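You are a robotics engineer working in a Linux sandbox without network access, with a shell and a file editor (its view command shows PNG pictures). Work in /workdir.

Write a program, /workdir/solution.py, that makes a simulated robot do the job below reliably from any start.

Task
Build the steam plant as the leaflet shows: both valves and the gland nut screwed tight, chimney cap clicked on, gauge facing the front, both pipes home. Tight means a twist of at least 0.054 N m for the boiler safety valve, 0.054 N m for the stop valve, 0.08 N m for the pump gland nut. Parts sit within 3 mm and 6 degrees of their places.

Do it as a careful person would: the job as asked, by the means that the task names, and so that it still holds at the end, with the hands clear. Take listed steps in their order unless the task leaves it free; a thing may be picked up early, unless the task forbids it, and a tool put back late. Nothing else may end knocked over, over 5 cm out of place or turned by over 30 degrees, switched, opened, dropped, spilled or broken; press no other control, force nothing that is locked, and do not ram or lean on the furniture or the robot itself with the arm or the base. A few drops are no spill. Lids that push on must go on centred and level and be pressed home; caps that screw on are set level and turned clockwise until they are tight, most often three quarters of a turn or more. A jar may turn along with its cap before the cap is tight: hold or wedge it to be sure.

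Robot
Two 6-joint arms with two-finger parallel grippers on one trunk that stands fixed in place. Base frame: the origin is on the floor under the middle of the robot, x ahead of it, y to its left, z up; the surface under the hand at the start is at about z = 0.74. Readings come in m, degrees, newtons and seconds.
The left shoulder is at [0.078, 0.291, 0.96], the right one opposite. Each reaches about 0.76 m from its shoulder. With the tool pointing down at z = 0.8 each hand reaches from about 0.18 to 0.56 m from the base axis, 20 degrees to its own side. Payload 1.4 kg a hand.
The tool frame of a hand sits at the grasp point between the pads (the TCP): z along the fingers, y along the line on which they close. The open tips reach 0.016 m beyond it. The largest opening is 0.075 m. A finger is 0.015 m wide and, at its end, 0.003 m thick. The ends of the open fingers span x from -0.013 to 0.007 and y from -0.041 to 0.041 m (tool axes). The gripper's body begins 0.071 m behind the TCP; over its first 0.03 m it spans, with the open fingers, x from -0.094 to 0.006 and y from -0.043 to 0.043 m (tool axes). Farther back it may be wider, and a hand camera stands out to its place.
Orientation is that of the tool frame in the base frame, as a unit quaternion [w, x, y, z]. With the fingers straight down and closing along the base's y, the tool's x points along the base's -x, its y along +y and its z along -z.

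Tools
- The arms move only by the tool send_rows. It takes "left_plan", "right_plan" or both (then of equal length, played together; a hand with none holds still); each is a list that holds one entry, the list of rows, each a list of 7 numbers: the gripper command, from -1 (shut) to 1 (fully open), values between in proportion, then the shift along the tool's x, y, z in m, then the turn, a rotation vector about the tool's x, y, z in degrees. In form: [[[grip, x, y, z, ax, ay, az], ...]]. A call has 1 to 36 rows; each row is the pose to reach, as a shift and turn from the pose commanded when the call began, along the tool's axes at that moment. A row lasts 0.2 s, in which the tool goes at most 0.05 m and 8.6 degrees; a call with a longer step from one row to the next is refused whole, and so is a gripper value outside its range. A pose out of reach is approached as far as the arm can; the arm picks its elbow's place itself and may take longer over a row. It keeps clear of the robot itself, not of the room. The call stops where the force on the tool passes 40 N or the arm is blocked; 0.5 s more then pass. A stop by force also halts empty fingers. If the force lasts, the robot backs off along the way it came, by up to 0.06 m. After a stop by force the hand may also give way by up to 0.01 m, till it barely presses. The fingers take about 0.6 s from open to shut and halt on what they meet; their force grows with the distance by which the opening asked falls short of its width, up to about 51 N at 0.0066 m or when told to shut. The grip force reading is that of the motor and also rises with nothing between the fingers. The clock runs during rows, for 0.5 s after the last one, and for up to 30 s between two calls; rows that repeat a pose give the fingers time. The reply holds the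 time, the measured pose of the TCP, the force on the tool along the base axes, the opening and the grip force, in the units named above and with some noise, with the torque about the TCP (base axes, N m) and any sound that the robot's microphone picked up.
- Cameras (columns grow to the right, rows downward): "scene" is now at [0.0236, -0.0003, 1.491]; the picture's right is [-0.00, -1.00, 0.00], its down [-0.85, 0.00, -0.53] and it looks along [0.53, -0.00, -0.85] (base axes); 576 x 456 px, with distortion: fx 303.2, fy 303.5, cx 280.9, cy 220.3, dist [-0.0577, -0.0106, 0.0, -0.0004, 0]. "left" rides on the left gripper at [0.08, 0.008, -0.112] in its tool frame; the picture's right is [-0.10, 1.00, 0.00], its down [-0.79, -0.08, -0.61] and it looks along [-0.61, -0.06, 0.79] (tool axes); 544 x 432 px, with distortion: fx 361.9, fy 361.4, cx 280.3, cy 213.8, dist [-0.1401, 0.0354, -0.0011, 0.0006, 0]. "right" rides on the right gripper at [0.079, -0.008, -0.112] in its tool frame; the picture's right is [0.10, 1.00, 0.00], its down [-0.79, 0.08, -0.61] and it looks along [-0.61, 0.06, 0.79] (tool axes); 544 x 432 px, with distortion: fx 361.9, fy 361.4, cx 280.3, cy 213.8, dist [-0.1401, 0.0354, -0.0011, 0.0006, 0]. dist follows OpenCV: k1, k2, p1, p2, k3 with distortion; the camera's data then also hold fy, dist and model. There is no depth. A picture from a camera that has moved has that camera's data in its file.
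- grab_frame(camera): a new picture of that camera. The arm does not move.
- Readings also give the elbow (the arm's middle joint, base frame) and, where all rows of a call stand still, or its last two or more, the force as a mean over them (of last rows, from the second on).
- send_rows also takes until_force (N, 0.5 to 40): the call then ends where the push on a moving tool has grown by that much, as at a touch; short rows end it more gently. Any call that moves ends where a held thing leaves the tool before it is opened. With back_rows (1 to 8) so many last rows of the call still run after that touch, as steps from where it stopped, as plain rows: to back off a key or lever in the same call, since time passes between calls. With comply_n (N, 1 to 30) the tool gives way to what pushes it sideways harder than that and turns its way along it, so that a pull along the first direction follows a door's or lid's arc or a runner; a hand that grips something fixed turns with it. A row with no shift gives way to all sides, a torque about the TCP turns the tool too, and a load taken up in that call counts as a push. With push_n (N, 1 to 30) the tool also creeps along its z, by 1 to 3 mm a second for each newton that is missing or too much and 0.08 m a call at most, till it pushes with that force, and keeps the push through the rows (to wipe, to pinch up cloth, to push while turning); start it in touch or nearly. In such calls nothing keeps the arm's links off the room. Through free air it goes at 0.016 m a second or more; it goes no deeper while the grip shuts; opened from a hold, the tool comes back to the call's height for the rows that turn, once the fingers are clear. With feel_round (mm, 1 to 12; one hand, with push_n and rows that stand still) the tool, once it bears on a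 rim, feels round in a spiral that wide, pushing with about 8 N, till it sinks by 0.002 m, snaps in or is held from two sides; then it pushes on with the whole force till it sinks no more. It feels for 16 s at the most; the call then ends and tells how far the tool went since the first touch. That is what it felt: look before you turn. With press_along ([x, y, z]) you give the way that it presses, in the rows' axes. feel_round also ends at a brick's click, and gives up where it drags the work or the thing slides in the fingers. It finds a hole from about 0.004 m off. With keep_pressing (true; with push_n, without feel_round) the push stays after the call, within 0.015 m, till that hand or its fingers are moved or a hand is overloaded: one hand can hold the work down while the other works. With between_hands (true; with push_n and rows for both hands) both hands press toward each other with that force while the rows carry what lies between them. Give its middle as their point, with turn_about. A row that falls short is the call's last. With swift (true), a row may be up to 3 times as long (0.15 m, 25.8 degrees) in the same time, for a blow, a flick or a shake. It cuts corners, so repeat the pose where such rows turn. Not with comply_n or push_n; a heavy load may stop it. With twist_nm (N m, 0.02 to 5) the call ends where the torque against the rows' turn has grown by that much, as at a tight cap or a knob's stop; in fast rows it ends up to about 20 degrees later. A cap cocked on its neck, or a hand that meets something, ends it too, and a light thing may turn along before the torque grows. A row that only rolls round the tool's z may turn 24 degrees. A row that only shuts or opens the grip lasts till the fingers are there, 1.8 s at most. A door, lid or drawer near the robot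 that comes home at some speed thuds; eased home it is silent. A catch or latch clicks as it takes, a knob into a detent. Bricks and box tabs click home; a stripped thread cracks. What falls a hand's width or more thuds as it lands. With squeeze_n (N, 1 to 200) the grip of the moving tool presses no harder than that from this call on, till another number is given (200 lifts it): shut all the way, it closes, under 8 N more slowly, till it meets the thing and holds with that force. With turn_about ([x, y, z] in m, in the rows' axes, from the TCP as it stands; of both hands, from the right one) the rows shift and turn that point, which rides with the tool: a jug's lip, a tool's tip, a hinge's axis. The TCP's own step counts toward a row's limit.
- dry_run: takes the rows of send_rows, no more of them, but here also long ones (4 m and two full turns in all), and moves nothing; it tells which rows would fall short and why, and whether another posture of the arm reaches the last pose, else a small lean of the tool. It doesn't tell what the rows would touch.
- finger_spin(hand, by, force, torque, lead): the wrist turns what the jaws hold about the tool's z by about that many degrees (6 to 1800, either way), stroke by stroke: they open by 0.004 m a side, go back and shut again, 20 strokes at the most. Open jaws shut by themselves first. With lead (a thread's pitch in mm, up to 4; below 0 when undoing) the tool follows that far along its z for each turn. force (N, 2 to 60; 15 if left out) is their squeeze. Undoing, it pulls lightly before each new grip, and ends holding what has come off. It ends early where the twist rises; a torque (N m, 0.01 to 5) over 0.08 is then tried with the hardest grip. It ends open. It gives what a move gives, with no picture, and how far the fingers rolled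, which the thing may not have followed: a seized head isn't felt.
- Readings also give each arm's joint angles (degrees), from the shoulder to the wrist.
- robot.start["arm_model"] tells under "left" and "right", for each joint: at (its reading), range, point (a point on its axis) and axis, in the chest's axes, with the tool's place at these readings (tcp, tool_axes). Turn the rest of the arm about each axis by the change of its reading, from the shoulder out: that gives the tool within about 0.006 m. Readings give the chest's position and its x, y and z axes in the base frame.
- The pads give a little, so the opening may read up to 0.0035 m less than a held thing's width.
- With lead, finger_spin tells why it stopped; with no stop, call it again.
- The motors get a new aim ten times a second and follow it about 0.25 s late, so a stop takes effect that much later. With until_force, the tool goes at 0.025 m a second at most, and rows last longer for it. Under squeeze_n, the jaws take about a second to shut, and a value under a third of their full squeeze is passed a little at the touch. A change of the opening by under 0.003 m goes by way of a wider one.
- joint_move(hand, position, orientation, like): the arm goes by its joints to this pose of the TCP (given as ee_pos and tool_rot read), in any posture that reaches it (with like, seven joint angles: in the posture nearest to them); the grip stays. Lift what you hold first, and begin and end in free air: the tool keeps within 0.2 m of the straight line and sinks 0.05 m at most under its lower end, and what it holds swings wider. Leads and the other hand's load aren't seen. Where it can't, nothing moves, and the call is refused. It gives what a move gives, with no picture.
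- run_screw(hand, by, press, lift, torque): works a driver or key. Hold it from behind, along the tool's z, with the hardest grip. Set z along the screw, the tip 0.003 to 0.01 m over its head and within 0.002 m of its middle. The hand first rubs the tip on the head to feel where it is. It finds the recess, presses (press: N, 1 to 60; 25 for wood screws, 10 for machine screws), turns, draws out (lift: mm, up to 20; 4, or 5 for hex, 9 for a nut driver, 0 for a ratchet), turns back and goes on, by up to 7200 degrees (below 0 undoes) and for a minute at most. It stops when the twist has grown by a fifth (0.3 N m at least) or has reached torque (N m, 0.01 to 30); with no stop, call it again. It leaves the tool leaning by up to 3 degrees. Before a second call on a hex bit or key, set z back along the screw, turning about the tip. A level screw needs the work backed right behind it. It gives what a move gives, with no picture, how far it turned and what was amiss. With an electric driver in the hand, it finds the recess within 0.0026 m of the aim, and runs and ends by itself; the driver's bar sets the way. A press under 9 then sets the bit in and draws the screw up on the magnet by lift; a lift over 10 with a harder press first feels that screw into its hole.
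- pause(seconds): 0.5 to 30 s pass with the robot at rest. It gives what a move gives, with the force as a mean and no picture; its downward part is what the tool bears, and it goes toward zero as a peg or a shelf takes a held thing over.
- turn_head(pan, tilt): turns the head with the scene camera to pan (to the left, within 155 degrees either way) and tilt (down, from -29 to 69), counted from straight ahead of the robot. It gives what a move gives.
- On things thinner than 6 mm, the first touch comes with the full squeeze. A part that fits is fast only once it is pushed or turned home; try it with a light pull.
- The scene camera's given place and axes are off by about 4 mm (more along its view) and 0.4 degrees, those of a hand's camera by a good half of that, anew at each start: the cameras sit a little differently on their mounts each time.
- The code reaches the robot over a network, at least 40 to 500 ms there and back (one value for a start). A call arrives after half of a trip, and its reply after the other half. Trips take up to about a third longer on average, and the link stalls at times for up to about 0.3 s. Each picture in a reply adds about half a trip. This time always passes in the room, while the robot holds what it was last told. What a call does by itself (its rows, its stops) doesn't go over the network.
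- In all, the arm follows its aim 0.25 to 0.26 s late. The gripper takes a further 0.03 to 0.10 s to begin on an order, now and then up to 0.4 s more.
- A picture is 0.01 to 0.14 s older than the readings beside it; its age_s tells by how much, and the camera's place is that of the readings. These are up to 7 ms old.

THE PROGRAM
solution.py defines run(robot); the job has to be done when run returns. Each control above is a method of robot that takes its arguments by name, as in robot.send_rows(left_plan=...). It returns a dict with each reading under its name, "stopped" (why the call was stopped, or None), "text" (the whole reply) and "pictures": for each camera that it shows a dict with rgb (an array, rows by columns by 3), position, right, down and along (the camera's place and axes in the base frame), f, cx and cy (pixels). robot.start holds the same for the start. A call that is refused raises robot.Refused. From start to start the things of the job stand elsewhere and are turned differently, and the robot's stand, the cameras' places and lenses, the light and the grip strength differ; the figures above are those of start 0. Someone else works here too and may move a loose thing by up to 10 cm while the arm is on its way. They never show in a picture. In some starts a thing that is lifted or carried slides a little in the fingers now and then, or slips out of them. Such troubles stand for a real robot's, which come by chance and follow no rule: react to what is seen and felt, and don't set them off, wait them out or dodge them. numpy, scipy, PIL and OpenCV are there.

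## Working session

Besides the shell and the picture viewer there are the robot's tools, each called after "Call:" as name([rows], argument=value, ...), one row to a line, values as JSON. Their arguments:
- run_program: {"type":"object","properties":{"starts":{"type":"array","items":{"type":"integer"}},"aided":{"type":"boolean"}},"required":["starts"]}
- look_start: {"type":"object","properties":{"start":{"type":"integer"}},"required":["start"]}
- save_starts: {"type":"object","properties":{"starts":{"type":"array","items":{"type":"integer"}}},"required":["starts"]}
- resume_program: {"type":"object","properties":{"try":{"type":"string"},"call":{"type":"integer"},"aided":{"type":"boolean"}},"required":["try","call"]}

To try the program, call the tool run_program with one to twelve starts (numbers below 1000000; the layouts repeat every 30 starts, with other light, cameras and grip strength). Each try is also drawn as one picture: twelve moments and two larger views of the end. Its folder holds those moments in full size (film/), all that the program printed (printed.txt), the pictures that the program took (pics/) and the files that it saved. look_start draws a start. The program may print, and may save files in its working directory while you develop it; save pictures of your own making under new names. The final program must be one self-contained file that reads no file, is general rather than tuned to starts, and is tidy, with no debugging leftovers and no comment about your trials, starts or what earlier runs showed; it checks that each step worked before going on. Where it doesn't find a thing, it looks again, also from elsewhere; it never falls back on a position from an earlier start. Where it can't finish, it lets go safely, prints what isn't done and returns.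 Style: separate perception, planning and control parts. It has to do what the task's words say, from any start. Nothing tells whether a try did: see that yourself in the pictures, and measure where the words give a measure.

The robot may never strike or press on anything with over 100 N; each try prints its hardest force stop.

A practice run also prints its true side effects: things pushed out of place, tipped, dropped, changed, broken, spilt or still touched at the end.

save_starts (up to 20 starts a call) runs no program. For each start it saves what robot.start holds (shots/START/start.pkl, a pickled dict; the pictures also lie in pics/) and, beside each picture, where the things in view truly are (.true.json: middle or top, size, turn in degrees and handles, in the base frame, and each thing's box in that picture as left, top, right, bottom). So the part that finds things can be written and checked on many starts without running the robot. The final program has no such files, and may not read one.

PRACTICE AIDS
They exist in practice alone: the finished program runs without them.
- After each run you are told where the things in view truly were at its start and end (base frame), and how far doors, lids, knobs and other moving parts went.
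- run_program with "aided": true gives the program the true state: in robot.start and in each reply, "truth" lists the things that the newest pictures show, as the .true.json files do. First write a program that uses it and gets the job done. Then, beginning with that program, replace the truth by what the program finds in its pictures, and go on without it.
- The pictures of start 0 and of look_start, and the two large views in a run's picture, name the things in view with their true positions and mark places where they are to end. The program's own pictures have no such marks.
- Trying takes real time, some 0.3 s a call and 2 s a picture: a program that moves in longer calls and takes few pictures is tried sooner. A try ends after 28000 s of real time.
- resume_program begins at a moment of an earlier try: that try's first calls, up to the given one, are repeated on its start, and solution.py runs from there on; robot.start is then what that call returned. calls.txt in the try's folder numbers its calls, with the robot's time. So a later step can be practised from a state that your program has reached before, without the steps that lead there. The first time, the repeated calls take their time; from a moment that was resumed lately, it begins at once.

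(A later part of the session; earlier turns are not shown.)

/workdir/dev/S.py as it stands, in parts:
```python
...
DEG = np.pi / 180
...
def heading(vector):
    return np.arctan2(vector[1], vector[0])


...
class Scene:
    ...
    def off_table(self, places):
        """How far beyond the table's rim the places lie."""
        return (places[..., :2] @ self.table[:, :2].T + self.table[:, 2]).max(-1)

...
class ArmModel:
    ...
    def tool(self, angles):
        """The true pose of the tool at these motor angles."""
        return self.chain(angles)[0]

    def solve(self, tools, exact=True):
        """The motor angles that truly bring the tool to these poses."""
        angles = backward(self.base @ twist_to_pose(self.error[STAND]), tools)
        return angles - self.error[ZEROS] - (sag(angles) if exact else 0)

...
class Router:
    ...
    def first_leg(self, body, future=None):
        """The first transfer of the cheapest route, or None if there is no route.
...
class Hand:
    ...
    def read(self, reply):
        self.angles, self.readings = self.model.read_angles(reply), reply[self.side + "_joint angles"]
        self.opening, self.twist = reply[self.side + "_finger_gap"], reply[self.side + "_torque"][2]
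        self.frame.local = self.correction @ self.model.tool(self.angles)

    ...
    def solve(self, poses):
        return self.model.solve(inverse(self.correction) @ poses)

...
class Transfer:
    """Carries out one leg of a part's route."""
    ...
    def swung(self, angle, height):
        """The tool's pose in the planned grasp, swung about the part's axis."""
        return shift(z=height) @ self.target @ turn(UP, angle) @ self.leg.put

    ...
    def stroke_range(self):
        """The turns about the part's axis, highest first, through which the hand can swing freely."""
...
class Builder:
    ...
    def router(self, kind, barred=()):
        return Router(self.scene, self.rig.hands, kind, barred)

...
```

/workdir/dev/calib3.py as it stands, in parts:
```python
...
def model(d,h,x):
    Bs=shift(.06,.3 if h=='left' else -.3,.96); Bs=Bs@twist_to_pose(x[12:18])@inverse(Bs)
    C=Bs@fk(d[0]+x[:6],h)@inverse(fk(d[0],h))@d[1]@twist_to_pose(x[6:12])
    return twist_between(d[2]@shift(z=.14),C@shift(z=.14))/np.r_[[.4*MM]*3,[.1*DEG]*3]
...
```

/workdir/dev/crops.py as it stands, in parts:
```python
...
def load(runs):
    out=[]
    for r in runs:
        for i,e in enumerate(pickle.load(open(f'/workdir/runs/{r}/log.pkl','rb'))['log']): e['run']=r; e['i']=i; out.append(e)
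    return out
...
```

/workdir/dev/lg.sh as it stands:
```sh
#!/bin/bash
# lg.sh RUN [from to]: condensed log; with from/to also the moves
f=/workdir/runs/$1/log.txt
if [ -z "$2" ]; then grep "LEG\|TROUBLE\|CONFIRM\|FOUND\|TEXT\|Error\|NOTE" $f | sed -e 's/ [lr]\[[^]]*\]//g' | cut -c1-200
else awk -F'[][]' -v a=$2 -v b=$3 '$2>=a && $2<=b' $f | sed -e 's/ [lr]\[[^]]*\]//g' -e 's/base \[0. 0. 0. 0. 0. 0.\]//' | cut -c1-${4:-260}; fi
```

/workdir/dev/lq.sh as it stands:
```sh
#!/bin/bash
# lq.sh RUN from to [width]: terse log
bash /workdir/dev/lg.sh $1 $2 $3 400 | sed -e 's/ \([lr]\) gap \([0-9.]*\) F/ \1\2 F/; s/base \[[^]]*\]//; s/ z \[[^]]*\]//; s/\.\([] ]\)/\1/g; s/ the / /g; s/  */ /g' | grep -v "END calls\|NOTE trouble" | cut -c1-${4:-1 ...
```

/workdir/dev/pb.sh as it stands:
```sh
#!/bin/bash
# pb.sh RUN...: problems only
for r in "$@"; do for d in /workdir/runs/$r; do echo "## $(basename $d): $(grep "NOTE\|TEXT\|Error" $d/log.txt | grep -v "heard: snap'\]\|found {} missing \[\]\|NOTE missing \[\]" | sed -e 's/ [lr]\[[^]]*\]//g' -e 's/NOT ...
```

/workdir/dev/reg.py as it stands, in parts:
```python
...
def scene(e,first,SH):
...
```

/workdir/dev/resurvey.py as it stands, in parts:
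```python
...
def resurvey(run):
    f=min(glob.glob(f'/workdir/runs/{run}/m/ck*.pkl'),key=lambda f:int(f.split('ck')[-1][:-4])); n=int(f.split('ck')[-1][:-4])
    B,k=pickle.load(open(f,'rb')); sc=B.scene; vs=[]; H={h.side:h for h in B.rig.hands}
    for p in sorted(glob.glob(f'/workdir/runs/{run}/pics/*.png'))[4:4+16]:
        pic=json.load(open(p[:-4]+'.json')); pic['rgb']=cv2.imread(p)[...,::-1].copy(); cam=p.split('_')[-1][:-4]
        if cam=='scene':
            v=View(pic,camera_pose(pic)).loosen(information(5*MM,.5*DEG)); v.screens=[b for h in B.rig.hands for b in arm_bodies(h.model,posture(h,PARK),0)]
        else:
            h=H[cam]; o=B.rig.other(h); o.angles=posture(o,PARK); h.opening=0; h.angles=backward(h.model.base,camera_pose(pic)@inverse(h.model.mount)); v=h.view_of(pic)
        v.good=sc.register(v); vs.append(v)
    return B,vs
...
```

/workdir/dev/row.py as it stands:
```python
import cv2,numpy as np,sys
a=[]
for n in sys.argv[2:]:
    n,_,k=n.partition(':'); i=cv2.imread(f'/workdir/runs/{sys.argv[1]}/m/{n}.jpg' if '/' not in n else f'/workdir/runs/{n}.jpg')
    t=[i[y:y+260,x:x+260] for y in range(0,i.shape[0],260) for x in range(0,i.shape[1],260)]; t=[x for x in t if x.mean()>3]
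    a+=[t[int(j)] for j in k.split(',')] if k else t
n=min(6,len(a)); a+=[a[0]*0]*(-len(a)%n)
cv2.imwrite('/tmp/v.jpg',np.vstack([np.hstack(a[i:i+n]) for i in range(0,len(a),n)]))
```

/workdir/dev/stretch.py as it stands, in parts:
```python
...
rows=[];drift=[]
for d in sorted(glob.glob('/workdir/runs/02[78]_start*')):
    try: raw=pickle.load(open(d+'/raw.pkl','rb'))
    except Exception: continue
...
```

```bash
cd /workdir; cat > dev/strokes.py <<'E'
import pickle,glob,numpy as np,re,sys
from S import *
np.set_printoptions(precision=0,suppress=True,linewidth=200)
for d in sorted(glob.glob('/workdir/runs/028_start*')):
    L=[m for m in re.finditer(r'\[(\d+)\] === LEG (safety valve|stop valve|gland nut) (\w+) final.*put (\S+)',open(d+'/log.txt').read())]
    for m in L:
        B,k=pickle.load(open(f'{d}/m/ck{m[1]}.pkl','rb')); T=k['T']; model=T.hand.model
        if len(sys.argv)>1:
            leg=B.router(T.kind).first_leg(T.body)
            if not leg.station.final: print(d[-8:],m[2],'NOT DIRECT'); continue
            T=Transfer(B.watcher,T.kind,leg); model=T.hand.model
        z=T.swung(0,0)[:3,2]
        turns=T.stroke_range(); el=model.solve(np.array([T.swung(a,0) for a in turns]))[:,2]/DEG
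        ok=turns[el>-48]/DEG
        print(d[-8:],m[2][:5],T.hand.side[0],f'{np.arccos(-z[2])/DEG:.0f}@{heading(z)/DEG:.0f}','range',turns[[0,-1]]/DEG,'elbow ends/max',el[[0,-1]],el.max().round(),'ok',ok[[0,-1]] if len(ok) else None)
E
dev/py strokes.py
```

```text
8_start1 safet l 70@-15 range [ 56. -80.] elbow ends/max [-24. -50.] 30.0 ok [ 56. -72.]
8_start1 stop  l 30@-14 range [ 16. -40.] elbow ends/max [-50. -49.] -41.0 ok [  8. -32.]
8_start1 gland r 30@45 range [ 32. -64.] elbow ends/max [-56. -51.] -30.0 ok [ 24. -56.]
8_start2 safet l 50@0 range [ 64. -88.] elbow ends/max [-33. -25.] 26.0 ok [ 64. -88.]
8_start2 stop  l 20@0 range [ 56. -96.] elbow ends/max [-46. -49.] -25.0 ok [ 56. -88.]
8_start2 gland l 20@15 range [ 32. -64.] elbow ends/max [-52. -29.] -27.0 ok [ 24. -64.]
_start20 safet l 40@-0 range [  8. -48.] elbow ends/max [-50. -47.] -36.0 ok [  0. -48.]
_start20 stop  l 50@-16 range [ 32. -48.] elbow ends/max [-47. -46.] -21.0 ok [ 32. -48.]
_start20 gland r 40@45 range [ 24. -64.] elbow ends/max [-56. -56.] -27.0 ok [ 16. -56.]
_start22 safet l 20@-0 range [ 40. -64.] elbow ends/max [-52. -51.] -37.0 ok [ 32. -56.]
_start22 stop  l 20@-1 range [ 24. -56.] elbow ends/max [-55. -55.] -45.0 ok [  8. -40.]
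_start22 stop  l 30@-32 range [ 72. -48.] elbow ends/max [-45. -50.] -19.0 ok [ 72. -40.]
_start22 gland l 30@30 range [  8. -80.] elbow ends/max [-53. -23.] -19.0 ok [  0. -80.]
_start22 gland r 40@45 range [ 24. -48.] elbow ends/max [-46. -53.] -31.0 ok [ 24. -40.]
_start23 safet l 20@-30 range [ 88. -72.] elbow ends/max [-48. -50.] -25.0 ok [ 88. -64.]
_start23 stop  l 20@-16 range [ 56. -72.] elbow ends/max [-51. -50.] -32.0 ok [ 48. -64.]
_start23 stop  l 40@-16 range [ 64. -80.] elbow ends/max [-40. -38.] 6.0 ok [ 64. -80.]
_start23 gland r 30@45 range [ 48. -72.] elbow ends/max [-51. -55.] -21.0 ok [ 40. -64.]
_start24 safet l 50@0 range [ 64. -96.] elbow ends/max [-16. -16.] 37.0 ok [ 64. -96.]
_start24 stop  l 20@-1 range [ 72. -96.] elbow ends/max [-28. -22.] -7.0 ok [ 72. -96.]
_start24 gland l 10@-0 range [ 56. -48.] elbow ends/max [-29. -28.] -28.0 ok [ 56. -48.]
_start25 safet l 50@0 range [ 72. -88.] elbow ends/max [-14. -13.] 38.0 ok [ 72. -88.]
_start25 stop  l 10@-0 range [ 96. -96.] elbow ends/max [-22. -21.] -21.0 ok [ 96. -96.]
_start25 stop  l 40@-0 range [ 72. -96.] elbow ends/max [-20. -19.] 24.0 ok [ 72. -96.]
_start25 stop  l 40@14 range [ 56. -96.] elbow ends/max [-20.  -5.] 24.0 ok [ 56. -96.]
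_start25 gland l 10@0 range [ 56. -48.] elbow ends/max [-21. -20.] -20.0 ok [ 56. -48.]
_start26 safet l 20@-31 range [ 96. -64.] elbow ends/max [-41. -40.] -19.0 ok [ 96. -64.]
_start26 stop  l 20@-1 range [ 56. -96.] elbow ends/max [-45. -48.] -25.0 ok [ 56. -96.]
_start26 stop  l 20@-1 range [ 56. -96.] elbow ends/max [-45. -48.] -25.0 ok [ 56. -96.]
_start26 gland l 20@15 range [ 32. -64.] elbow ends/max [-50. -28.] -26.0 ok [ 24. -64.]
_start27 safet l 10@-32 range [ 96. -88.] elbow ends/max [-16. -17.] -16.0 ok [ 96. -88.]
_start27 stop  l 10@-1 range [ 96. -96.] elbow ends/max [-20. -20.] -19.0 ok [ 96. -96.]
_start27 gland l 10@-0 range [ 56. -48.] elbow ends/max [-18. -17.] -17.0 ok [ 56. -48.]
_start28 safet l 10@-16 range [ 96. -96.] elbow ends/max [-19. -19.] -18.0 ok [ 96. -96.]
_start28 stop  l 10@-1 range [ 96. -96.] elbow ends/max [-21. -20.] -20.0 ok [ 96. -96.]
_start28 gland l 10@-0 range [ 56. -48.] elbow ends/max [-14. -14.] -14.0 ok [ 56. -48.]
8_start6 safet l 20@-29 range [ 88. -64.] elbow ends/max [-51. -47.] -26.0 ok [ 80. -64.]
8_start6 stop  l 20@-16 range [ 56. -72.] elbow ends/max [-55. -54.] -34.0 ok [ 40. -56.]
8_start6 gland r 30@45 range [ 40. -64.] elbow ends/max [-55. -56.] -28.0 ok [ 32. -56.]
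8_start8 safet l 10@-15 range [ 96. -96.] elbow ends/max [-30. -30.] -29.0 ok [ 96. -96.]
8_start8 stop  l 10@14 range [ 88. -96.] elbow ends/max [-33. -32.] -31.0 ok [ 88. -96.]
8_start8 gland l 10@-0 range [ 56. -48.] elbow ends/max [-24. -23.] -23.0 ok [ 56. -48.]
8_start8 gland l 20@-0 range [ 88. -48.] elbow ends/max [-31.  -7.] -5.0 ok [ 88. -48.]
```

```bash
cd /workdir; W=2500 bash dev/pb.sh 028_start22; grep -n "=== LEG\|TROUBLE\|FOUND" runs/028_start22/log.txt | tail -22 | cut -c1-200
```

```text
## 028_start22: ; [282] left arm does not reach; [412] TEXT ['stopped in row 1 (left hand): held thing left tool; commanded pose is now measured one']; [412] reset send [-0. -0. 0. 0. 0. 0.]; [413] left arm fell short: stopped in row 1 (left hand): held thing left tool; commanded pose is now measured ; [413] gauge has left jaws x2; [471] reset follow [-0. 1. 0. -0. -0. 0.]; [523] gauge does not go in x2; [581] gauge has shifted in jaws; [683] reset follow [-1. 0. 1. 3. 0. 0.]; [769] reset follow [0. 0. -2. 1. -0. 0.]; [838] TEXT ['stopped in row 12 (left hand): held thing left tool; commanded pose is now measured one']; [838] reset send [0. 1. -1. 2. -1. -1.]; [843] left arm fell short: stopped in row 12 (left hand): held thing left tool; commanded pose is now measured; [846] gland nut is not where it was; [896] gland nut is nowhere to be seen x3; [979] TEXT ['heard: thud', 'stopped in row 9 (right hand): held thing left tool; commanded pose is now measure; [979] reset send [7. 37. -55. 20. 3. 4.]; [983] reset follow [0. 1. 0. 0. -0. -1.]; [988] lid has left jaws; [1038] lid is nowhere to be seen x3; [1139] wide pipe is not on its seat; [1189] there is no way to take wide pipe to its seat x2; [1238] reset follow [-0. 0. 1. -1. 0. -0.]; [1282] there is no way to take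 wide pipe to its seat; [1306] narrow pipe has shifted in jaws x2; [1364] narrow pipe is not on its seat; [1369] narrow pipe lies otherwise than planned; [1402] narrow pipe is not on its seat x2; [1439] narrow pipe lies otherwise than planned; [1441] narrow pipe is not where it was; [1487] narrow pipe is nowhere to be seen x3; [1569] missing ['pump', 'gland nut', 'lid', 'ram', 'wide pipe', 'narrow pipe']; [1569] failed ['gland nut', 'lid', 'ram', 'wide pipe', 'narrow pipe']
1067:[1235] FOUND wide pipe [577.65 88.26 766.44] q 0.61 TRUE [0.583, 0.092, 0.766] yaw 137.0 tilt 80 z [0.755, 0.777] 
1092:[1282] FOUND wide pipe [577.67 88.24 766.38] q 0.62 TRUE [0.583, 0.092, 0.766] yaw 137.0 tilt 80 z [0.755, 0.777] 
1094:[1282] === LEG narrow pipe left final pick 30@-0 put 30@-0 width 6 
1117:[1306] TROUBLE the narrow pipe has shifted in the jaws TRUE [0.573, 0.023, 0.859] yaw -89.0 tilt 7 z [0.833, 0.885] 
1120:[1306] === LEG narrow pipe left [0.43 -0.04 0.75] pick 25@-3 put 20@-11 width 6 
1129:[1316] TROUBLE the narrow pipe has shifted in the jaws TRUE [0.435, -0.041, 0.787] yaw -87.0 tilt 11 z [0.76, 0.814] 
1133:[1317] === LEG narrow pipe left [0.43 -0.04 0.75] pick 10@-10 put 2@-22 width 6 
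1148:[1332] === LEG narrow pipe left final pick 32@-20 put 31@-20 width 6 
1177:[1364] TROUBLE the narrow pipe is not on its seat TRUE [0.57, 0.029, 0.829] yaw -91.0 tilt 23 z [0.797, 0.861] 
1180:[1364] === LEG narrow pipe right final pick 38@28 put 36@36 width 6 
1186:[1369] TROUBLE the narrow pipe lies otherwise than planned TRUE [0.57, 0.029, 0.829] yaw -91.0 tilt 23 z [0.797, 0.861] 
1189:[1369] === LEG narrow pipe right final pick 30@43 put 48@59 width 6 
1219:[1402] TROUBLE the narrow pipe is not on its seat TRUE [0.571, 0.029, 0.829] yaw -92.0 tilt 23 z [0.797, 0.861] 
1222:[1402] === LEG narrow pipe right final pick 52@19 put 64@33 width 6 
1251:[1434] TROUBLE the narrow pipe is not on its seat TRUE [0.571, 0.028, 0.83] yaw -90.0 tilt 18 z [0.8, 0.861] 
1254:[1434] === LEG narrow pipe left final pick 59@-11 put 60@-0 width 6 
1260:[1439] TROUBLE the narrow pipe lies otherwise than planned TRUE [0.571, 0.028, 0.83] yaw -90.0 tilt 18 z [0.8, 0.861] 
1263:[1439] === LEG narrow pipe left final pick 58@-16 put 60@-0 width 6 
1266:[1441] TROUBLE the narrow pipe is not where it was TRUE [0.571, 0.028, 0.83] yaw -90.0 tilt 18 z [0.8, 0.861] 
1291:[1487] TROUBLE in find_again the narrow pipe is nowhere to be seen 
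1309:[1521] TROUBLE in find_again the narrow pipe is nowhere to be seen 
1327:[1555] TROUBLE in find_again the narrow pipe is nowhere to be seen 
```

```bash
cd /workdir; bash dev/lq.sh 028_start22 970 1010 150; grep -n "TRUE" runs/028_start22/log.txt | grep -i lid | cut -c1-200; cat runs/028_start22/printed.txt | tail -5 | cut -c1-600; ls runs/028_start22
```

```text
[970] 2 r26.0 F[-1 -1 1] tcp-part[-1.6 -0.7 4.4] 
[971] 2 r26.0 F[-1 1 -3] tcp-part[-0.3 -0.7 -3.7] 
[972] 2 r26.0 F[0 1 0] tcp-part[8.3 2.5 1.6] 
[973] 2 r26.0 F[0 0 -1] tcp-part[9.8 3.2 4.6] 
[974] 2 r26.0 F[1 0 0] tcp-part[3.8 1.1 3.3] 
[975] 2 r26.0 F[-0 1 1] tcp-part[-2.2 -0.6 -0.8] 
[976] 1 r12.7 F[-0 -0 3] tcp-part[-1.9 -0.8 -1.3] 
[977] 3 r12.7 F[-1 1 -2] off[-207.6 -188.7 -55.2] rot[0.4 -2.5 -19.5] 
[978] 18 l74.6 F[1 -1 -0] 
[979] TEXT ['heard: thud', 'stopped in row 9 (right hand): held thing left tool; commanded pose is now measured one'] 
[979] NOTE reset send [7 37 -55 20 3 4] 
[980] TROUBLE in send right arm fell short: stopped in row 9 (right hand): held thing left tool; commanded pose is now measured one 
[981] 18 l74.6 F[-1 -2 -2] 
[982] 7 r0.0 F[-6 -3 -0] off[-1.5 0.2 25.4] rot[0.3 -0.2 -0.1] 
[983] 18 l74.6 F[0 1 0] 
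[983] NOTE reset follow [0 1 0 0 -0 -1] 
[984] TROUBLE lid has left jaws TRUE [0.097, -0.142, 0.069] yaw -27.0 tilt 47 
[985] 2 r0.0 F[4 2 -0] off[-0.5 -1.1 24.6] rot[0.2 -0.1 -0.2] 
[986] 1 r26.0 F[-1 -0 -0] tcp-part[-3 -1.4 -1.1] 
[987] 3 r26.0 F[4 3 0] tcp-part[-15.2 -9.2 25.2] 
[988] 3 r26.0 F[1 1 -0] tcp-part[-39.7 -22.5 78.1] 
[989] 9 l74.6 F[-2 1 -2] 
[991] 24 l74.6 F[-2 1 0]
[993] 18 l74.6 F[-1 -2 -1]
[994] 11 r74.9 F[-2 -2 0] tcp-part[-24.9 -46.9 6.1] 
[996] 11 r74.9 F[4 1 -1] tcp-part[-3.7 -36.1 -71.4]
[998] 19 r74.9 F[2 -1 2] tcp-part[-337.5 -471.7 152.6]
[1001] 22 l74.6 F[0 -2 0] 
[1003] 16 r74.9 F[-2 0 -0] tcp-part[-19.9 -96.1 6.5]
[1004] CONFIRM lid False q 0.47 base q [0.69, 0.72] [-0.2 -1.3 -1.2 -4 1 -0] TRUE [0.097, -0.142, 0.069] yaw -27.0 tilt 47
[1005] 15 l0.0 F[3 0 1] 
[1007] 9 l0.0 F[1 -0 0]
[1009] 5 l0.0 F[2 -1 1]
915:[984] TROUBLE the lid has left the jaws TRUE [0.097, -0.142, 0.069] yaw -27.0 tilt 47 z [0.036, 0.103] 
930:[1004] CONFIRM lid False q 0.47 base q [0.69, 0.72] [-0.2 -1.3 -1.2 -4. 1. -0.] TRUE [0.097, -0.142, 0.069] yaw -27.0 tilt 47 z [0.036, 0.103] r[-0.2 2.1 -0.]
failed ['gland nut', 'lid', 'ram', 'wide pipe', 'narrow pipe'] calls 1569 pics 493 sim 3297s real 2972s waiting 2510s cpu 348s
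calls.txt
film
film.png
log.txt
m
pics
printed.txt
raw.pkl
solution.py
```

```bash
cd /workdir; bash dev/lq.sh 028_start22 470 530 175 | grep -v "^\[[0-9]*\] [0-9]* r"
```

```text
[470] 2 l26.0 F[-3 1 1] tcp-part[1 3.1 6.7] 
[471] 2 l26.0 F[-2 0 1] tcp-part[2.4 0.3 4] 
[471] NOTE reset follow [-0 1 0 -0 -0 0] 
[473] 2 l26.0 F[-1 0 1] tcp-part[1.7 -0.6 0.3] 
[474] 2 l26.0 F[-1 0 -1] tcp-part[-1.7 0.8 -1.4] 
[475] 2 l26.0 F[-1 1 0] tcp-part[-1 -0.1 0] 
[476] 1 l13.3 F[-1 1 -0] tcp-part[-0.7 -0.5 0.1] 
[477] 3 l13.3 F[2 -1 -2] off[-94.7 -76.7 -96.1] rot[27.8 101.6 112.9] 
[480] 55 l13.3 F[-3 -1 -0] off[-1.5 -0.5 20.9] rot[0.7 0.1 -0.3] 
[482] measure gauge q 0.78 in hand [0.4 -0.5 -0.1] [0.4 0.5 0.4] [0.63, 0.85] l13.3 F[-3 -1 -0] off[0 -2.9 23] rot[-0 -0.5 -0.4] TRUE [0.532, 0.16, 0.921] yaw -92.0 tilt 12
[483] 2 l13.3 F[-4 -2 0] off[0.5 0.4 16.3] rot[-0.1 -0 0] 
[484] 2 l13.3 F[-2 -1 -1] off[-1.5 -0 11.5] rot[-0.1 0.4 0.1] 
[485] 2 l13.3 F[-2 -0 -2] off[0.8 -0.2 13.1] rot[-0.1 -0.1 0] 
[486] 3 l13.0 F[1 1 1] off[1.3 0.4 8.9] rot[0.3 -0.2 0] 
[487] 20 l13.0 F[-2 -1 1] off[0 1.9 8.3] rot[0.4 -0 0.5] 
[489] measure gauge q 0.76 in hand [0 -0.1 0.1] [-0.3 -0.2 0.1] [0.64, 0.86] l13.0 F[-2 -1 1] off[0.1 3.2 9] rot[0.4 0.1 0.3] TRUE [0.532, 0.166, 0.907] yaw -90.0 tilt 12
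[490] 20 l13.0 F[-3 -1 -1] off[-2.3 -0.1 1.1] rot[1.5 0.8 0.2] 
[491] 10 l13.0 F[1 0 4] off[-0.3 0.1 -1.3] rot[0.3 0.3 -0.3] 
[492] 2 l13.0 F[-4 -1 1] off[-1 -0.7 0.7] rot[-0.1 0.4 -0.3] 
[494] measure gauge q 0.79 in hand [-0 0 -0.1] [0.1 -0.3 0.1] [0.6, 0.86] l13.0 F[-4 -1 1] off[-1 -2.6 0.3] rot[0.3 0.1 0.1] TRUE [0.531, 0.16, 0.898] yaw -91.0 tilt 12
[495] 10 l13.0 F[4 1 6] off[-0.6 -1.2 -1.2] rot[0.3 0.1 -0.4] 
[496] 2 l13.0 F[-1 -1 1] off[-1.2 -2.3 0.4] rot[-0.5 0.2 -0.2] 
[498] measure gauge q 0.78 in hand [-0.1 0 0.3] [0.1 -0 -0.3] [0.61, 0.86] l13.0 F[-1 -1 1] off[-1.7 -2.8 0.1] rot[-0.5 0.3 0] TRUE [0.53, 0.161, 0.898] yaw -91.0 tilt 13
[499] 10 l13.0 F[2 -0 4] off[-1.2 -1.8 -1.6] rot[-0.1 0.4 -0.5] 
[500] 2 l13.0 F[-2 -1 1] off[-1.9 -2.6 0.1] rot[-0.5 0.7 -0.1] 
[502] measure gauge q 0.75 in hand [-0 -0 0.2] [-0.1 -0.3 0] [0.63, 0.87] l13.0 F[-2 -1 1] off[-1.9 -2.6 0.1] rot[-0.2 0.7 -0.2] TRUE [0.531, 0.161, 0.898] yaw -92.0 tilt 13
[503] 10 l13.0 F[2 -0 4] off[-1 -1.8 -1.9] rot[0.3 0.3 -0.4] 
[504] 2 l13.0 F[-2 -1 1] off[-1.7 -2.5 0.1] rot[-0.4 0.6 -0.3] 
[506] measure gauge q 0.76 in hand [0.1 0 -0.1] [-0.1 -0.1 0] [0.62, 0.85] l13.0 F[-2 -1 1] off[-1.7 -2.5 0.2] rot[-0.3 0.6 -0.4] TRUE [0.531, 0.161, 0.898] yaw -92.0 tilt 13
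[507] 10 l13.0 F[2 -0 6] off[-0.9 -1.8 -1.7] rot[0.2 0.3 -0.5] 
[508] 2 l13.0 F[1 1 0] off[-1.1 -2.6 0.4] rot[-0.4 0.3 -0.2] 
[510] measure gauge q 0.75 in hand [-0.1 -0 0] [-0 0.5 0] [0.62, 0.87] l13.0 F[1 1 0] off[-1.5 -2.9 0.2] rot[-1 0.4 -0.2] TRUE [0.531, 0.161, 0.898] yaw -91.0 tilt 14
[511] 10 l13.0 F[0 1 4] off[-1.1 -2 -2] rot[0.1 0.4 -0.6] 
[512] 2 l13.0 F[4 2 0] off[-1.2 -3 0.3] rot[-0.6 0.4 -0.2] 
[514] measure gauge q 0.76 in hand [-0.1 -0 0.1] [0 0.1 -0] [0.59, 0.86] l13.0 F[4 2 0] off[-1.3 -2.9 0.1] rot[-0.6 0.4 -0.1] TRUE [0.531, 0.161, 0.898] yaw -91.0 tilt 13
[515] 10 l13.0 F[4 1 4] off[-1.3 -1.7 -2.1] rot[0.4 0.2 -0.6] 
[516] 2 l13.0 F[1 -1 -1] off[-1.9 -2.5 0.3] rot[-0.4 0.7 -0.2] 
[518] measure gauge q 0.73 in hand [0 0 0.1] [-0.1 -0.2 0] [0.62, 0.86] l13.0 F[1 -1 -1] off[-1.8 -2.7 0.1] rot[-0.2 0.7 -0.2] TRUE [0.531, 0.161, 0.898] yaw -91.0 tilt 13
[519] 10 l13.0 F[1 -0 4] off[-1.2 -1.9 -2.1] rot[0.3 0.3 -0.5] 
[520] 2 l13.0 F[-2 -1 1] off[-2.1 -2.7 -0.2] rot[-0.5 0.4 -0.2] 
[522] measure gauge q 0.78 in hand [-0 -0 0.1] [0.1 0 -0.2] [0.61, 0.86] l13.0 F[-2 -1 1] off[-1.7 -2.7 0.1] rot[-0.5 0.4 -0] TRUE [0.531, 0.161, 0.898] yaw -91.0 tilt 13
[522] TROUBLE gauge does not go in TRUE [0.531, 0.161, 0.898] yaw -91.0 tilt 13 
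[523] 3 l13.0 F[-4 -2 -0] off[-1.6 -2.9 24.5] rot[-0.6 0.2 0.1] 
[523] === LEG gauge left final pick 61@-92 put 60@-92 width 14 
[525] 2 l13.0 F[-2 -2 1] off[0.1 -0.4 25.5] rot[0.1 -0.2 0] 
[527] measure gauge q 0.72 in hand [0.2 0 0.2] [-0 -1 -0.1] [0.65, 0.81] l13.0 F[-2 -2 1] off[1 -1.2 26.4] rot[0.8 -0.1 0] TRUE [0.533, 0.162, 0.924] yaw -91.0 tilt 13
[528] 2 l13.0 F[2 1 -1] off[-0.4 0.4 12.3] rot[-0.1 0.3 0.3] 
[529] 2 l13.0 F[-2 -1 0] off[0.5 -0.4 13.7] rot[0 -0 -0.2] 
[530] 3 l13.0 F[1 -0 1] off[0.9 0.7 8.6] rot[0.2 -0.2 -0.1] 
```

```bash
cd /workdir; ls runs/028_start22/m | tr '\n' ' '; python3 dev/row.py 028_start22 523_gauge:0,1,2,3,8,9; cat > /tmp/a.py <<'E'
import pickle,numpy as np
from S import *
np.set_printoptions(precision=3,suppress=True,linewidth=200)
import glob
for d in sorted(glob.glob('/workdir/runs/02[78]_start*')):
    try: raw=pickle.load(open(d+'/raw.pkl','rb'))
    except Exception: continue
    L=open(d+'/log.txt').read().split('\n')
    ck=sorted(glob.glob(d+'/m/ck*.pkl'))[0]; B,_=pickle.load(open(ck,'rb'))
    for l in L:
        if 'TEXT' in l and 'left the tool' in l:
            n=int(l[1:l.index(']')])
            r=[r for r in raw if r[0]>n][0]; m=B.rig.hands[r[1]=='right'].model
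            p=m.tool(r[8])[:3,3]; print(d[-11:],n,r[1][0],r[2],'from',m.tool(r[4])[:3,3],'at',p,'off table %.3f'%B.scene.off_table(p),'thud' in l)
E
cp /tmp/a.py dev/drops.py; dev/py drops.py
```

```text
1139_wide_pipe.jpg 115_boiler.jpg 1306_narrow_pipe.jpg 1316_narrow_pipe.jpg 1332_narrow_pipe.jpg 1364_narrow_pipe.jpg 1369_narrow_pipe.jpg 1402_narrow_pipe.jpg 1434_narrow_pipe.jpg 1439_narrow_pipe.jpg 1441_narrow_pipe.jpg 145_boiler.jpg 265_safety_valve.jpg 281_stop_valve.jpg 292_stop_valve.jpg 400_stop_valve.jpg 411_gauge.jpg 522_gauge.jpg 575_gauge.jpg 581_gauge.jpg 597_gauge.jpg 625_gauge.jpg 654_chimney.jpg 67_burner.jpg 682_cap.jpg 713_tank.jpg 743_pump.jpg 773_strainer.jpg 839_gland_nut.jpg 846_gland_nut.jpg 95_firebox.jpg 984_lid.jpg ck1106.pkl ck115.pkl ck1282.pkl ck1306.pkl ck1317.pkl ck1332.pkl ck1364.pkl ck1369.pkl ck1402.pkl ck1434.pkl ck1439.pkl ck145.pkl ck1569.pkl ck265.pkl ck282.pkl ck292.pkl ck38.pkl ck400.pkl ck413.pkl ck464.pkl ck523.pkl ck576.pkl ck581.pkl ck597.pkl ck625.pkl ck654.pkl ck67.pkl ck682.pkl ck713.pkl ck743.pkl ck773.pkl ck843.pkl ck95.pkl ck964.pkl hand1120.pkl hand1298.pkl hand1310.pkl hand1316.pkl hand1321.pkl hand581.pkl last.jpg 027_start22 54 l follow from [0.674 0.144 0.784] at [0.565 0.166 0.806] off table -0.238 False
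027_start24 133 l follow from [0.521 0.42  0.811] at [0.524 0.362 0.903] off table -0.295 False
/027_start8 439 r follow from [ 0.652 -0.105  0.801] at [ 0.647 -0.107  1.006] off table -0.350 False
028_start22 412 l relax from [0.439 0.112 0.809] at [0.44  0.112 0.81 ] off table -0.112 False
028_start22 838 l bear from [0.565 0.048 0.847] at [0.566 0.05  0.854] off table -0.239 False
028_start22 979 r follow from [ 0.343 -0.223  0.787] at [ 0.446 -0.158  0.886] off table -0.118 True
028_start25 466 r follow from [ 0.598 -0.155  0.805] at [ 0.568 -0.018  0.892] off table -0.339 False
028_start26 462 r follow from [ 0.488 -0.209  0.817] at [ 0.552 -0.055  0.904] off table -0.273 False
/028_start8 114 l follow from [0.601 0.591 0.791] at [0.605 0.396 0.912] off table -0.318 False
/028_start8 744 r follow from [ 0.337 -0.227  0.788] at [ 0.461 -0.13   0.868] off table -0.176 False[ WARN:0@0.007] global loadsave.cpp:275 findDecoder imread_('/workdir/runs/028_start22/m/523_gauge.jpg'): can't open/read file: check file path/integrity
Traceback (most recent call last):
  File "/workdir/dev/row.py", line 5, in <module>
    t=[i[y:y+260,x:x+260] for y in range(0,i.shape[0],260) for x in range(0,i.shape[1],260)]; t=[x for x in t if x.mean()>3]
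                                           ^^^^^^^
AttributeError: 'NoneType' object has no attribute 'shape'
```

View /tmp/v.jpg

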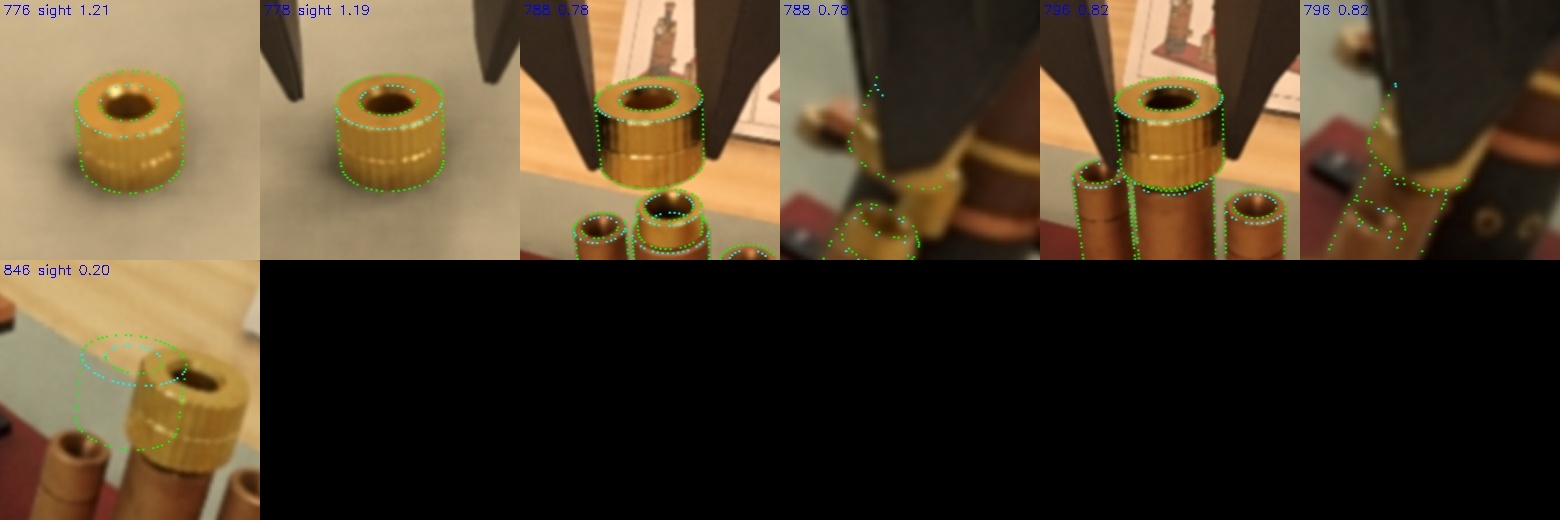

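```bash
cd /workdir; cat src/32_space.py
```

```text
# =============================================================================
# Planning: free space and paths
# =============================================================================

CELL = 1.5 * MM
MAP_LOW, MAP_SIZE = np.array([0.15, -0.75]), np.array([620, 1040])
MARGINS = np.array([0, 1, 2, 4, 8, 14]) * CELL
TRANSIT_MARGIN, CRUISE, LOADED_CRUISE = MARGINS[-1], 0.1, 0.05
FINGERS = {side: finger_shape(side) for side in (1, -1)}
SLIDERS = {side: slider_shape(side) for side in (1, -1)}
PALM, CAMERA = palm_shape(), camera_shape()
LINK_RADII = np.array([70, 70, 70, 55, 58, 58, 58, 65]) * MM
GRIPPER_BALLS = np.array([(-44, 0, -166, 68), (-44, 0, -125, 45), (-70, 30, -78, 36), (-70, -30, -78, 36),
                          (-15, 30, -78, 42), (-15, -30, -78, 42), (-25, 0, -35, 45), (0, 0, -5, 38),
                          (40, 0, -118, 15), (87, 0, -121, 22)]) * MM
FOREARM_BALLS = slice(4, 9)
ARM_GAP, STAND_GAP = 42 * MM, 9 * MM


def thinned(points, step):
    return points[np.unique(np.floor(points / step), axis=0, return_index=True)[1]]


def padded(shape):
    return thinned(shape.skin + 4 * MM * shape.skin_normal, 14 * MM)


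FINGER_CLOUD = np.vstack([FINGERS[1].hull, thinned(FINGERS[1].edges[FINGERS[1].edges[:, 2] > -0.01, :3], 2.5 * MM),
                          thinned(FINGERS[1].skin[FINGERS[1].skin[:, 2] > -0.02], 6 * MM),
                          thinned(FINGERS[1].skin[FINGERS[1].skin[:, 2] <= -0.02], 10 * MM)])
PALM_CLOUD, CAMERA_CLOUD, SLIDER_CLOUD = padded(PALM), padded(CAMERA), padded(SLIDERS[1])


def gripper_cloud(model, opening):
    """Points on the gripper and its camera, in the tool frame."""
    half = np.vstack([FINGER_CLOUD, SLIDER_CLOUD[SLIDER_CLOUD[:, 1] > 0]]) + Y_AXIS * opening / 2
    return np.vstack([half, half * [1, -1, 1], PALM_CLOUD, carry(model.mount, CAMERA_CLOUD)])


def gripper_balls(tools):
    return GRIPPER_BALLS[:, :3] @ np.swapaxes(tools[..., :3, :3], -1, -2) + tools[..., None, :3, 3]


def arm_balls(model, angles):
    """Centres and radii of balls that enclose an arm."""
    tool, places, _ = model.chain(angles)
    links = [places[..., i, :] * (1 - share) + places[..., i + 1, :] * share
             for i in (1, 2) for share in (0.25, 0.5, 0.75, 1)]
    return np.concatenate([np.stack(links, -2), gripper_balls(tool)], -2), np.r_[LINK_RADII, GRIPPER_BALLS[:, 3]]


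def stand_gap(model, tools):
    """The least distance between a gripper and the robot's stand: its plate and the arm's column."""
    x, y, z = np.moveaxis(gripper_balls(tools) - model.base[:3, 3], -1, 0)
    plate = np.hypot((x - 0.1).clip(0), (z + 0.098).clip(0))
    column = np.sqrt(x ** 2 + y ** 2 + (z + 0.035).clip(0) ** 2) - 0.085
    return (np.minimum(plate, column) - GRIPPER_BALLS[:, 3]).min(-1)


def arm_gap(model, angles, other_model, other_angles):
    """The least distance between two arms."""
    (ours, our_radii), (theirs, their_radii) = arm_balls(model, angles), arm_balls(other_model, other_angles)
    apart = np.linalg.norm(ours[..., None, :] - theirs, axis=-1)
    return (apart - our_radii[:, None] - their_radii).min((-1, -2))


class Space:
    """Height maps of the things on the table, grown by each of the margins."""

    def __init__(self, scene, without=(), also=()):
        self.things = [scene.leaflet, *scene.holders, *also]
        self.things += [body for body in scene.parts.values() if body not in without]
        pins = BEDPLATE.skin[BEDPLATE.skin[:, 2] > 8 * MM]
        points = np.vstack([carry(body.world, body.shape.skin) for body in self.things]
                           + [carry(scene.bedplate.world, pins)])
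        self.tall = cKDTree(thinned(points[points[:, 2] > BOARD_TOP + 40 * MM], 6 * MM))
        heights = np.zeros(MAP_SIZE, np.float32)
        np.maximum.at(heights.reshape(-1), self.cells(points), points[:, 2])
        self.maps = []
        for step in np.round(np.diff(MARGINS) / CELL).astype(int):
            disc = cv2.getStructuringElement(cv2.MORPH_ELLIPSE, (2 * step + 1,) * 2)
            heights = cv2.dilate(heights, disc) + np.float32(step * CELL)
            self.maps.append(heights.reshape(-1))
        grid = np.stack(np.meshgrid(*map(np.arange, MAP_SIZE // 2), indexing="ij"), -1) * 2 * CELL
        floor = cv2.dilate(np.float32(scene.ground(grid + MAP_LOW + CELL)), np.ones((3, 3)))
        self.floor = np.kron(floor, np.ones((2, 2), np.float32)).reshape(-1)

    @staticmethod
    def cells(points):
        row, column = (np.int32((points[..., i] - MAP_LOW[i]) / CELL).clip(0, MAP_SIZE[i] - 1) for i in (0, 1))
        return row * MAP_SIZE[1] + column

    def measure(self, poses, cloud):
        """For each pose of a point cloud, the margin it keeps from things and its height over the floor."""
        margins, heights = [np.zeros(0)], [np.zeros(0)]
        for first in range(0, len(poses), 300):
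            batch = np.float32(poses[first:first + 300])
            points = np.float32(cloud) @ np.swapaxes(batch[:, :3, :3], 1, 2) + batch[:, None, :3, 3]
            cells, z = self.cells(points).reshape(-1), points[..., 2].reshape(-1)
            level, near = np.full(len(batch), len(self.maps)), np.arange(len(z))
            for i in reversed(range(len(self.maps))):
                near = near[z[near] < self.maps[i][cells[near]]]
                level[near // len(cloud)] = i
            margins.append(MARGINS[level])
            heights.append((z - self.floor[cells]).reshape(len(batch), -1).min(1))
        return np.concatenate(margins), np.concatenate(heights)

    def room(self, poses, cloud):
        return np.minimum(*self.measure(poses, cloud))

    def forearm_gap(self, model, angles):
        """The least distance between an arm's forearm or wrist and the tall things."""
        centres, radii = arm_balls(model, angles)
        apart = self.tall.query(centres[..., FOREARM_BALLS, :], distance_upper_bound=0.12)[0]
        return (apart - radii[FOREARM_BALLS]).min(-1)


def fine_path(corners, step=1.5 * DEG):
    return np.vstack([corners[0]] + [np.linspace(a, b, int(abs(b - a).max() / step) + 2)[1:]
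                                     for a, b in zip(corners, corners[1:])])


def plan_path(space, model, start, goal, cloud, other_model, other_angles, cruise, berth, detours):
    """Joint angles that lead from start to goal clear of things and of the other arm, or None.

    The margins grow with the distance from either end, up to the share berth of the usual ones."""
    ends = np.array([start, goal])
    end_tools = model.tool(ends)
    end_room, end_height = (value - MM for value in space.measure(end_tools, cloud))
    end_height = np.minimum(end_height, 0.7 * berth * end_height)
    least_gap = min(ARM_GAP, arm_gap(model, ends, other_model, other_angles).min() - 5 * MM)
    least_stand_gap = min(STAND_GAP, stand_gap(model, end_tools).min() - 3 * MM)
    least_forearm_gap = min(10 * MM, space.forearm_gap(model, ends).min() - 3 * MM)

    def clear(corners):
        path = fine_path(corners)
        tools = model.tool(path)
        apart = tools[:, None, :3, 3] - end_tools[:, :3, 3]
        away = np.linalg.norm(apart, axis=2) + 0.1 * abs(path[:, None] - ends).max(2) - 0.02
        aside = np.linalg.norm(apart[..., :2], axis=2) - 0.04
        room, height = space.measure(tools, cloud)
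        return ((room >= berth * (end_room + 0.2 * away.clip(0)).min(1).clip(max=TRANSIT_MARGIN - MM)).all()
                and (height > (end_height + 0.6 * berth * aside.clip(0)).min(1).clip(max=berth * cruise)).all()
                and stand_gap(model, tools).min() > least_stand_gap
                and space.forearm_gap(model, path).min() > least_forearm_gap
                and arm_gap(model, path, other_model, other_angles).min() > least_gap)

    def raised(angles, tool):
        """The arm lifted straight up, or by its shoulder, and drawn in by its elbow."""
        options = [model.solve(shift(z=up) @ tool) for up in (0.03, 0.07, 0.12)]
        options += [angles + np.array([0, -up - pull, pull, -0.3 * pull, 0, 0]) * DEG
                    for up, pull in ((5, 0), (10, 0), (18, 0), (28, 0), (8, 15), (15, 25), (25, 30))]
        return [via for via in options if model.leeway(via) > DEG and clear([angles, via])] + [angles]

    def allowed(via):
        x, _, z = model.tool(via)[:3, 3]
        return model.leeway(via) > DEG and x > 0.2 and z < 1.15

    def effort(corners):
        """Short ways are best, and low ones, where a load would not fall far."""
        top = model.tool(fine_path(corners, 10 * DEG))[:, 2, 3].max()
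        return abs(np.diff(corners, axis=0)[:, :4]).max(1).sum() + 8 * top

    trees = [[[end, via] for via in raised(end, tool)] for end, tool in zip(ends, end_tools)]
    return connect(trees, clear, allowed, effort, detours)


def connect(trees, clear, allowed, effort, detours):
    """Joins two trees of branches by a clear line, growing them at random till there is one."""
    for out, back in sorted(itertools.product(*trees), key=lambda pair: effort(pair[0] + pair[1][::-1])):
        if clear([out[-1], back[-1]]):
            return fine_path(out + back[::-1])
    rng = np.random.default_rng(0)
    for side in (0, 1) * detours:
        branch = trees[side][rng.integers(len(trees[side]))]
        via = branch[-1] + rng.normal([0, -8, 3, 0, 0, 0], 15) * DEG
        if allowed(via) and clear([branch[-1], via]):
            trees[side].append(branch + [via])
            nearest = min(trees[1 - side], key=lambda other: abs(other[-1] - via)[:4].sum())
            if clear([via, nearest[-1]]):
                return fine_path((branch + [via] + nearest[::-1])[::-1 if side else 1])
    return None
```

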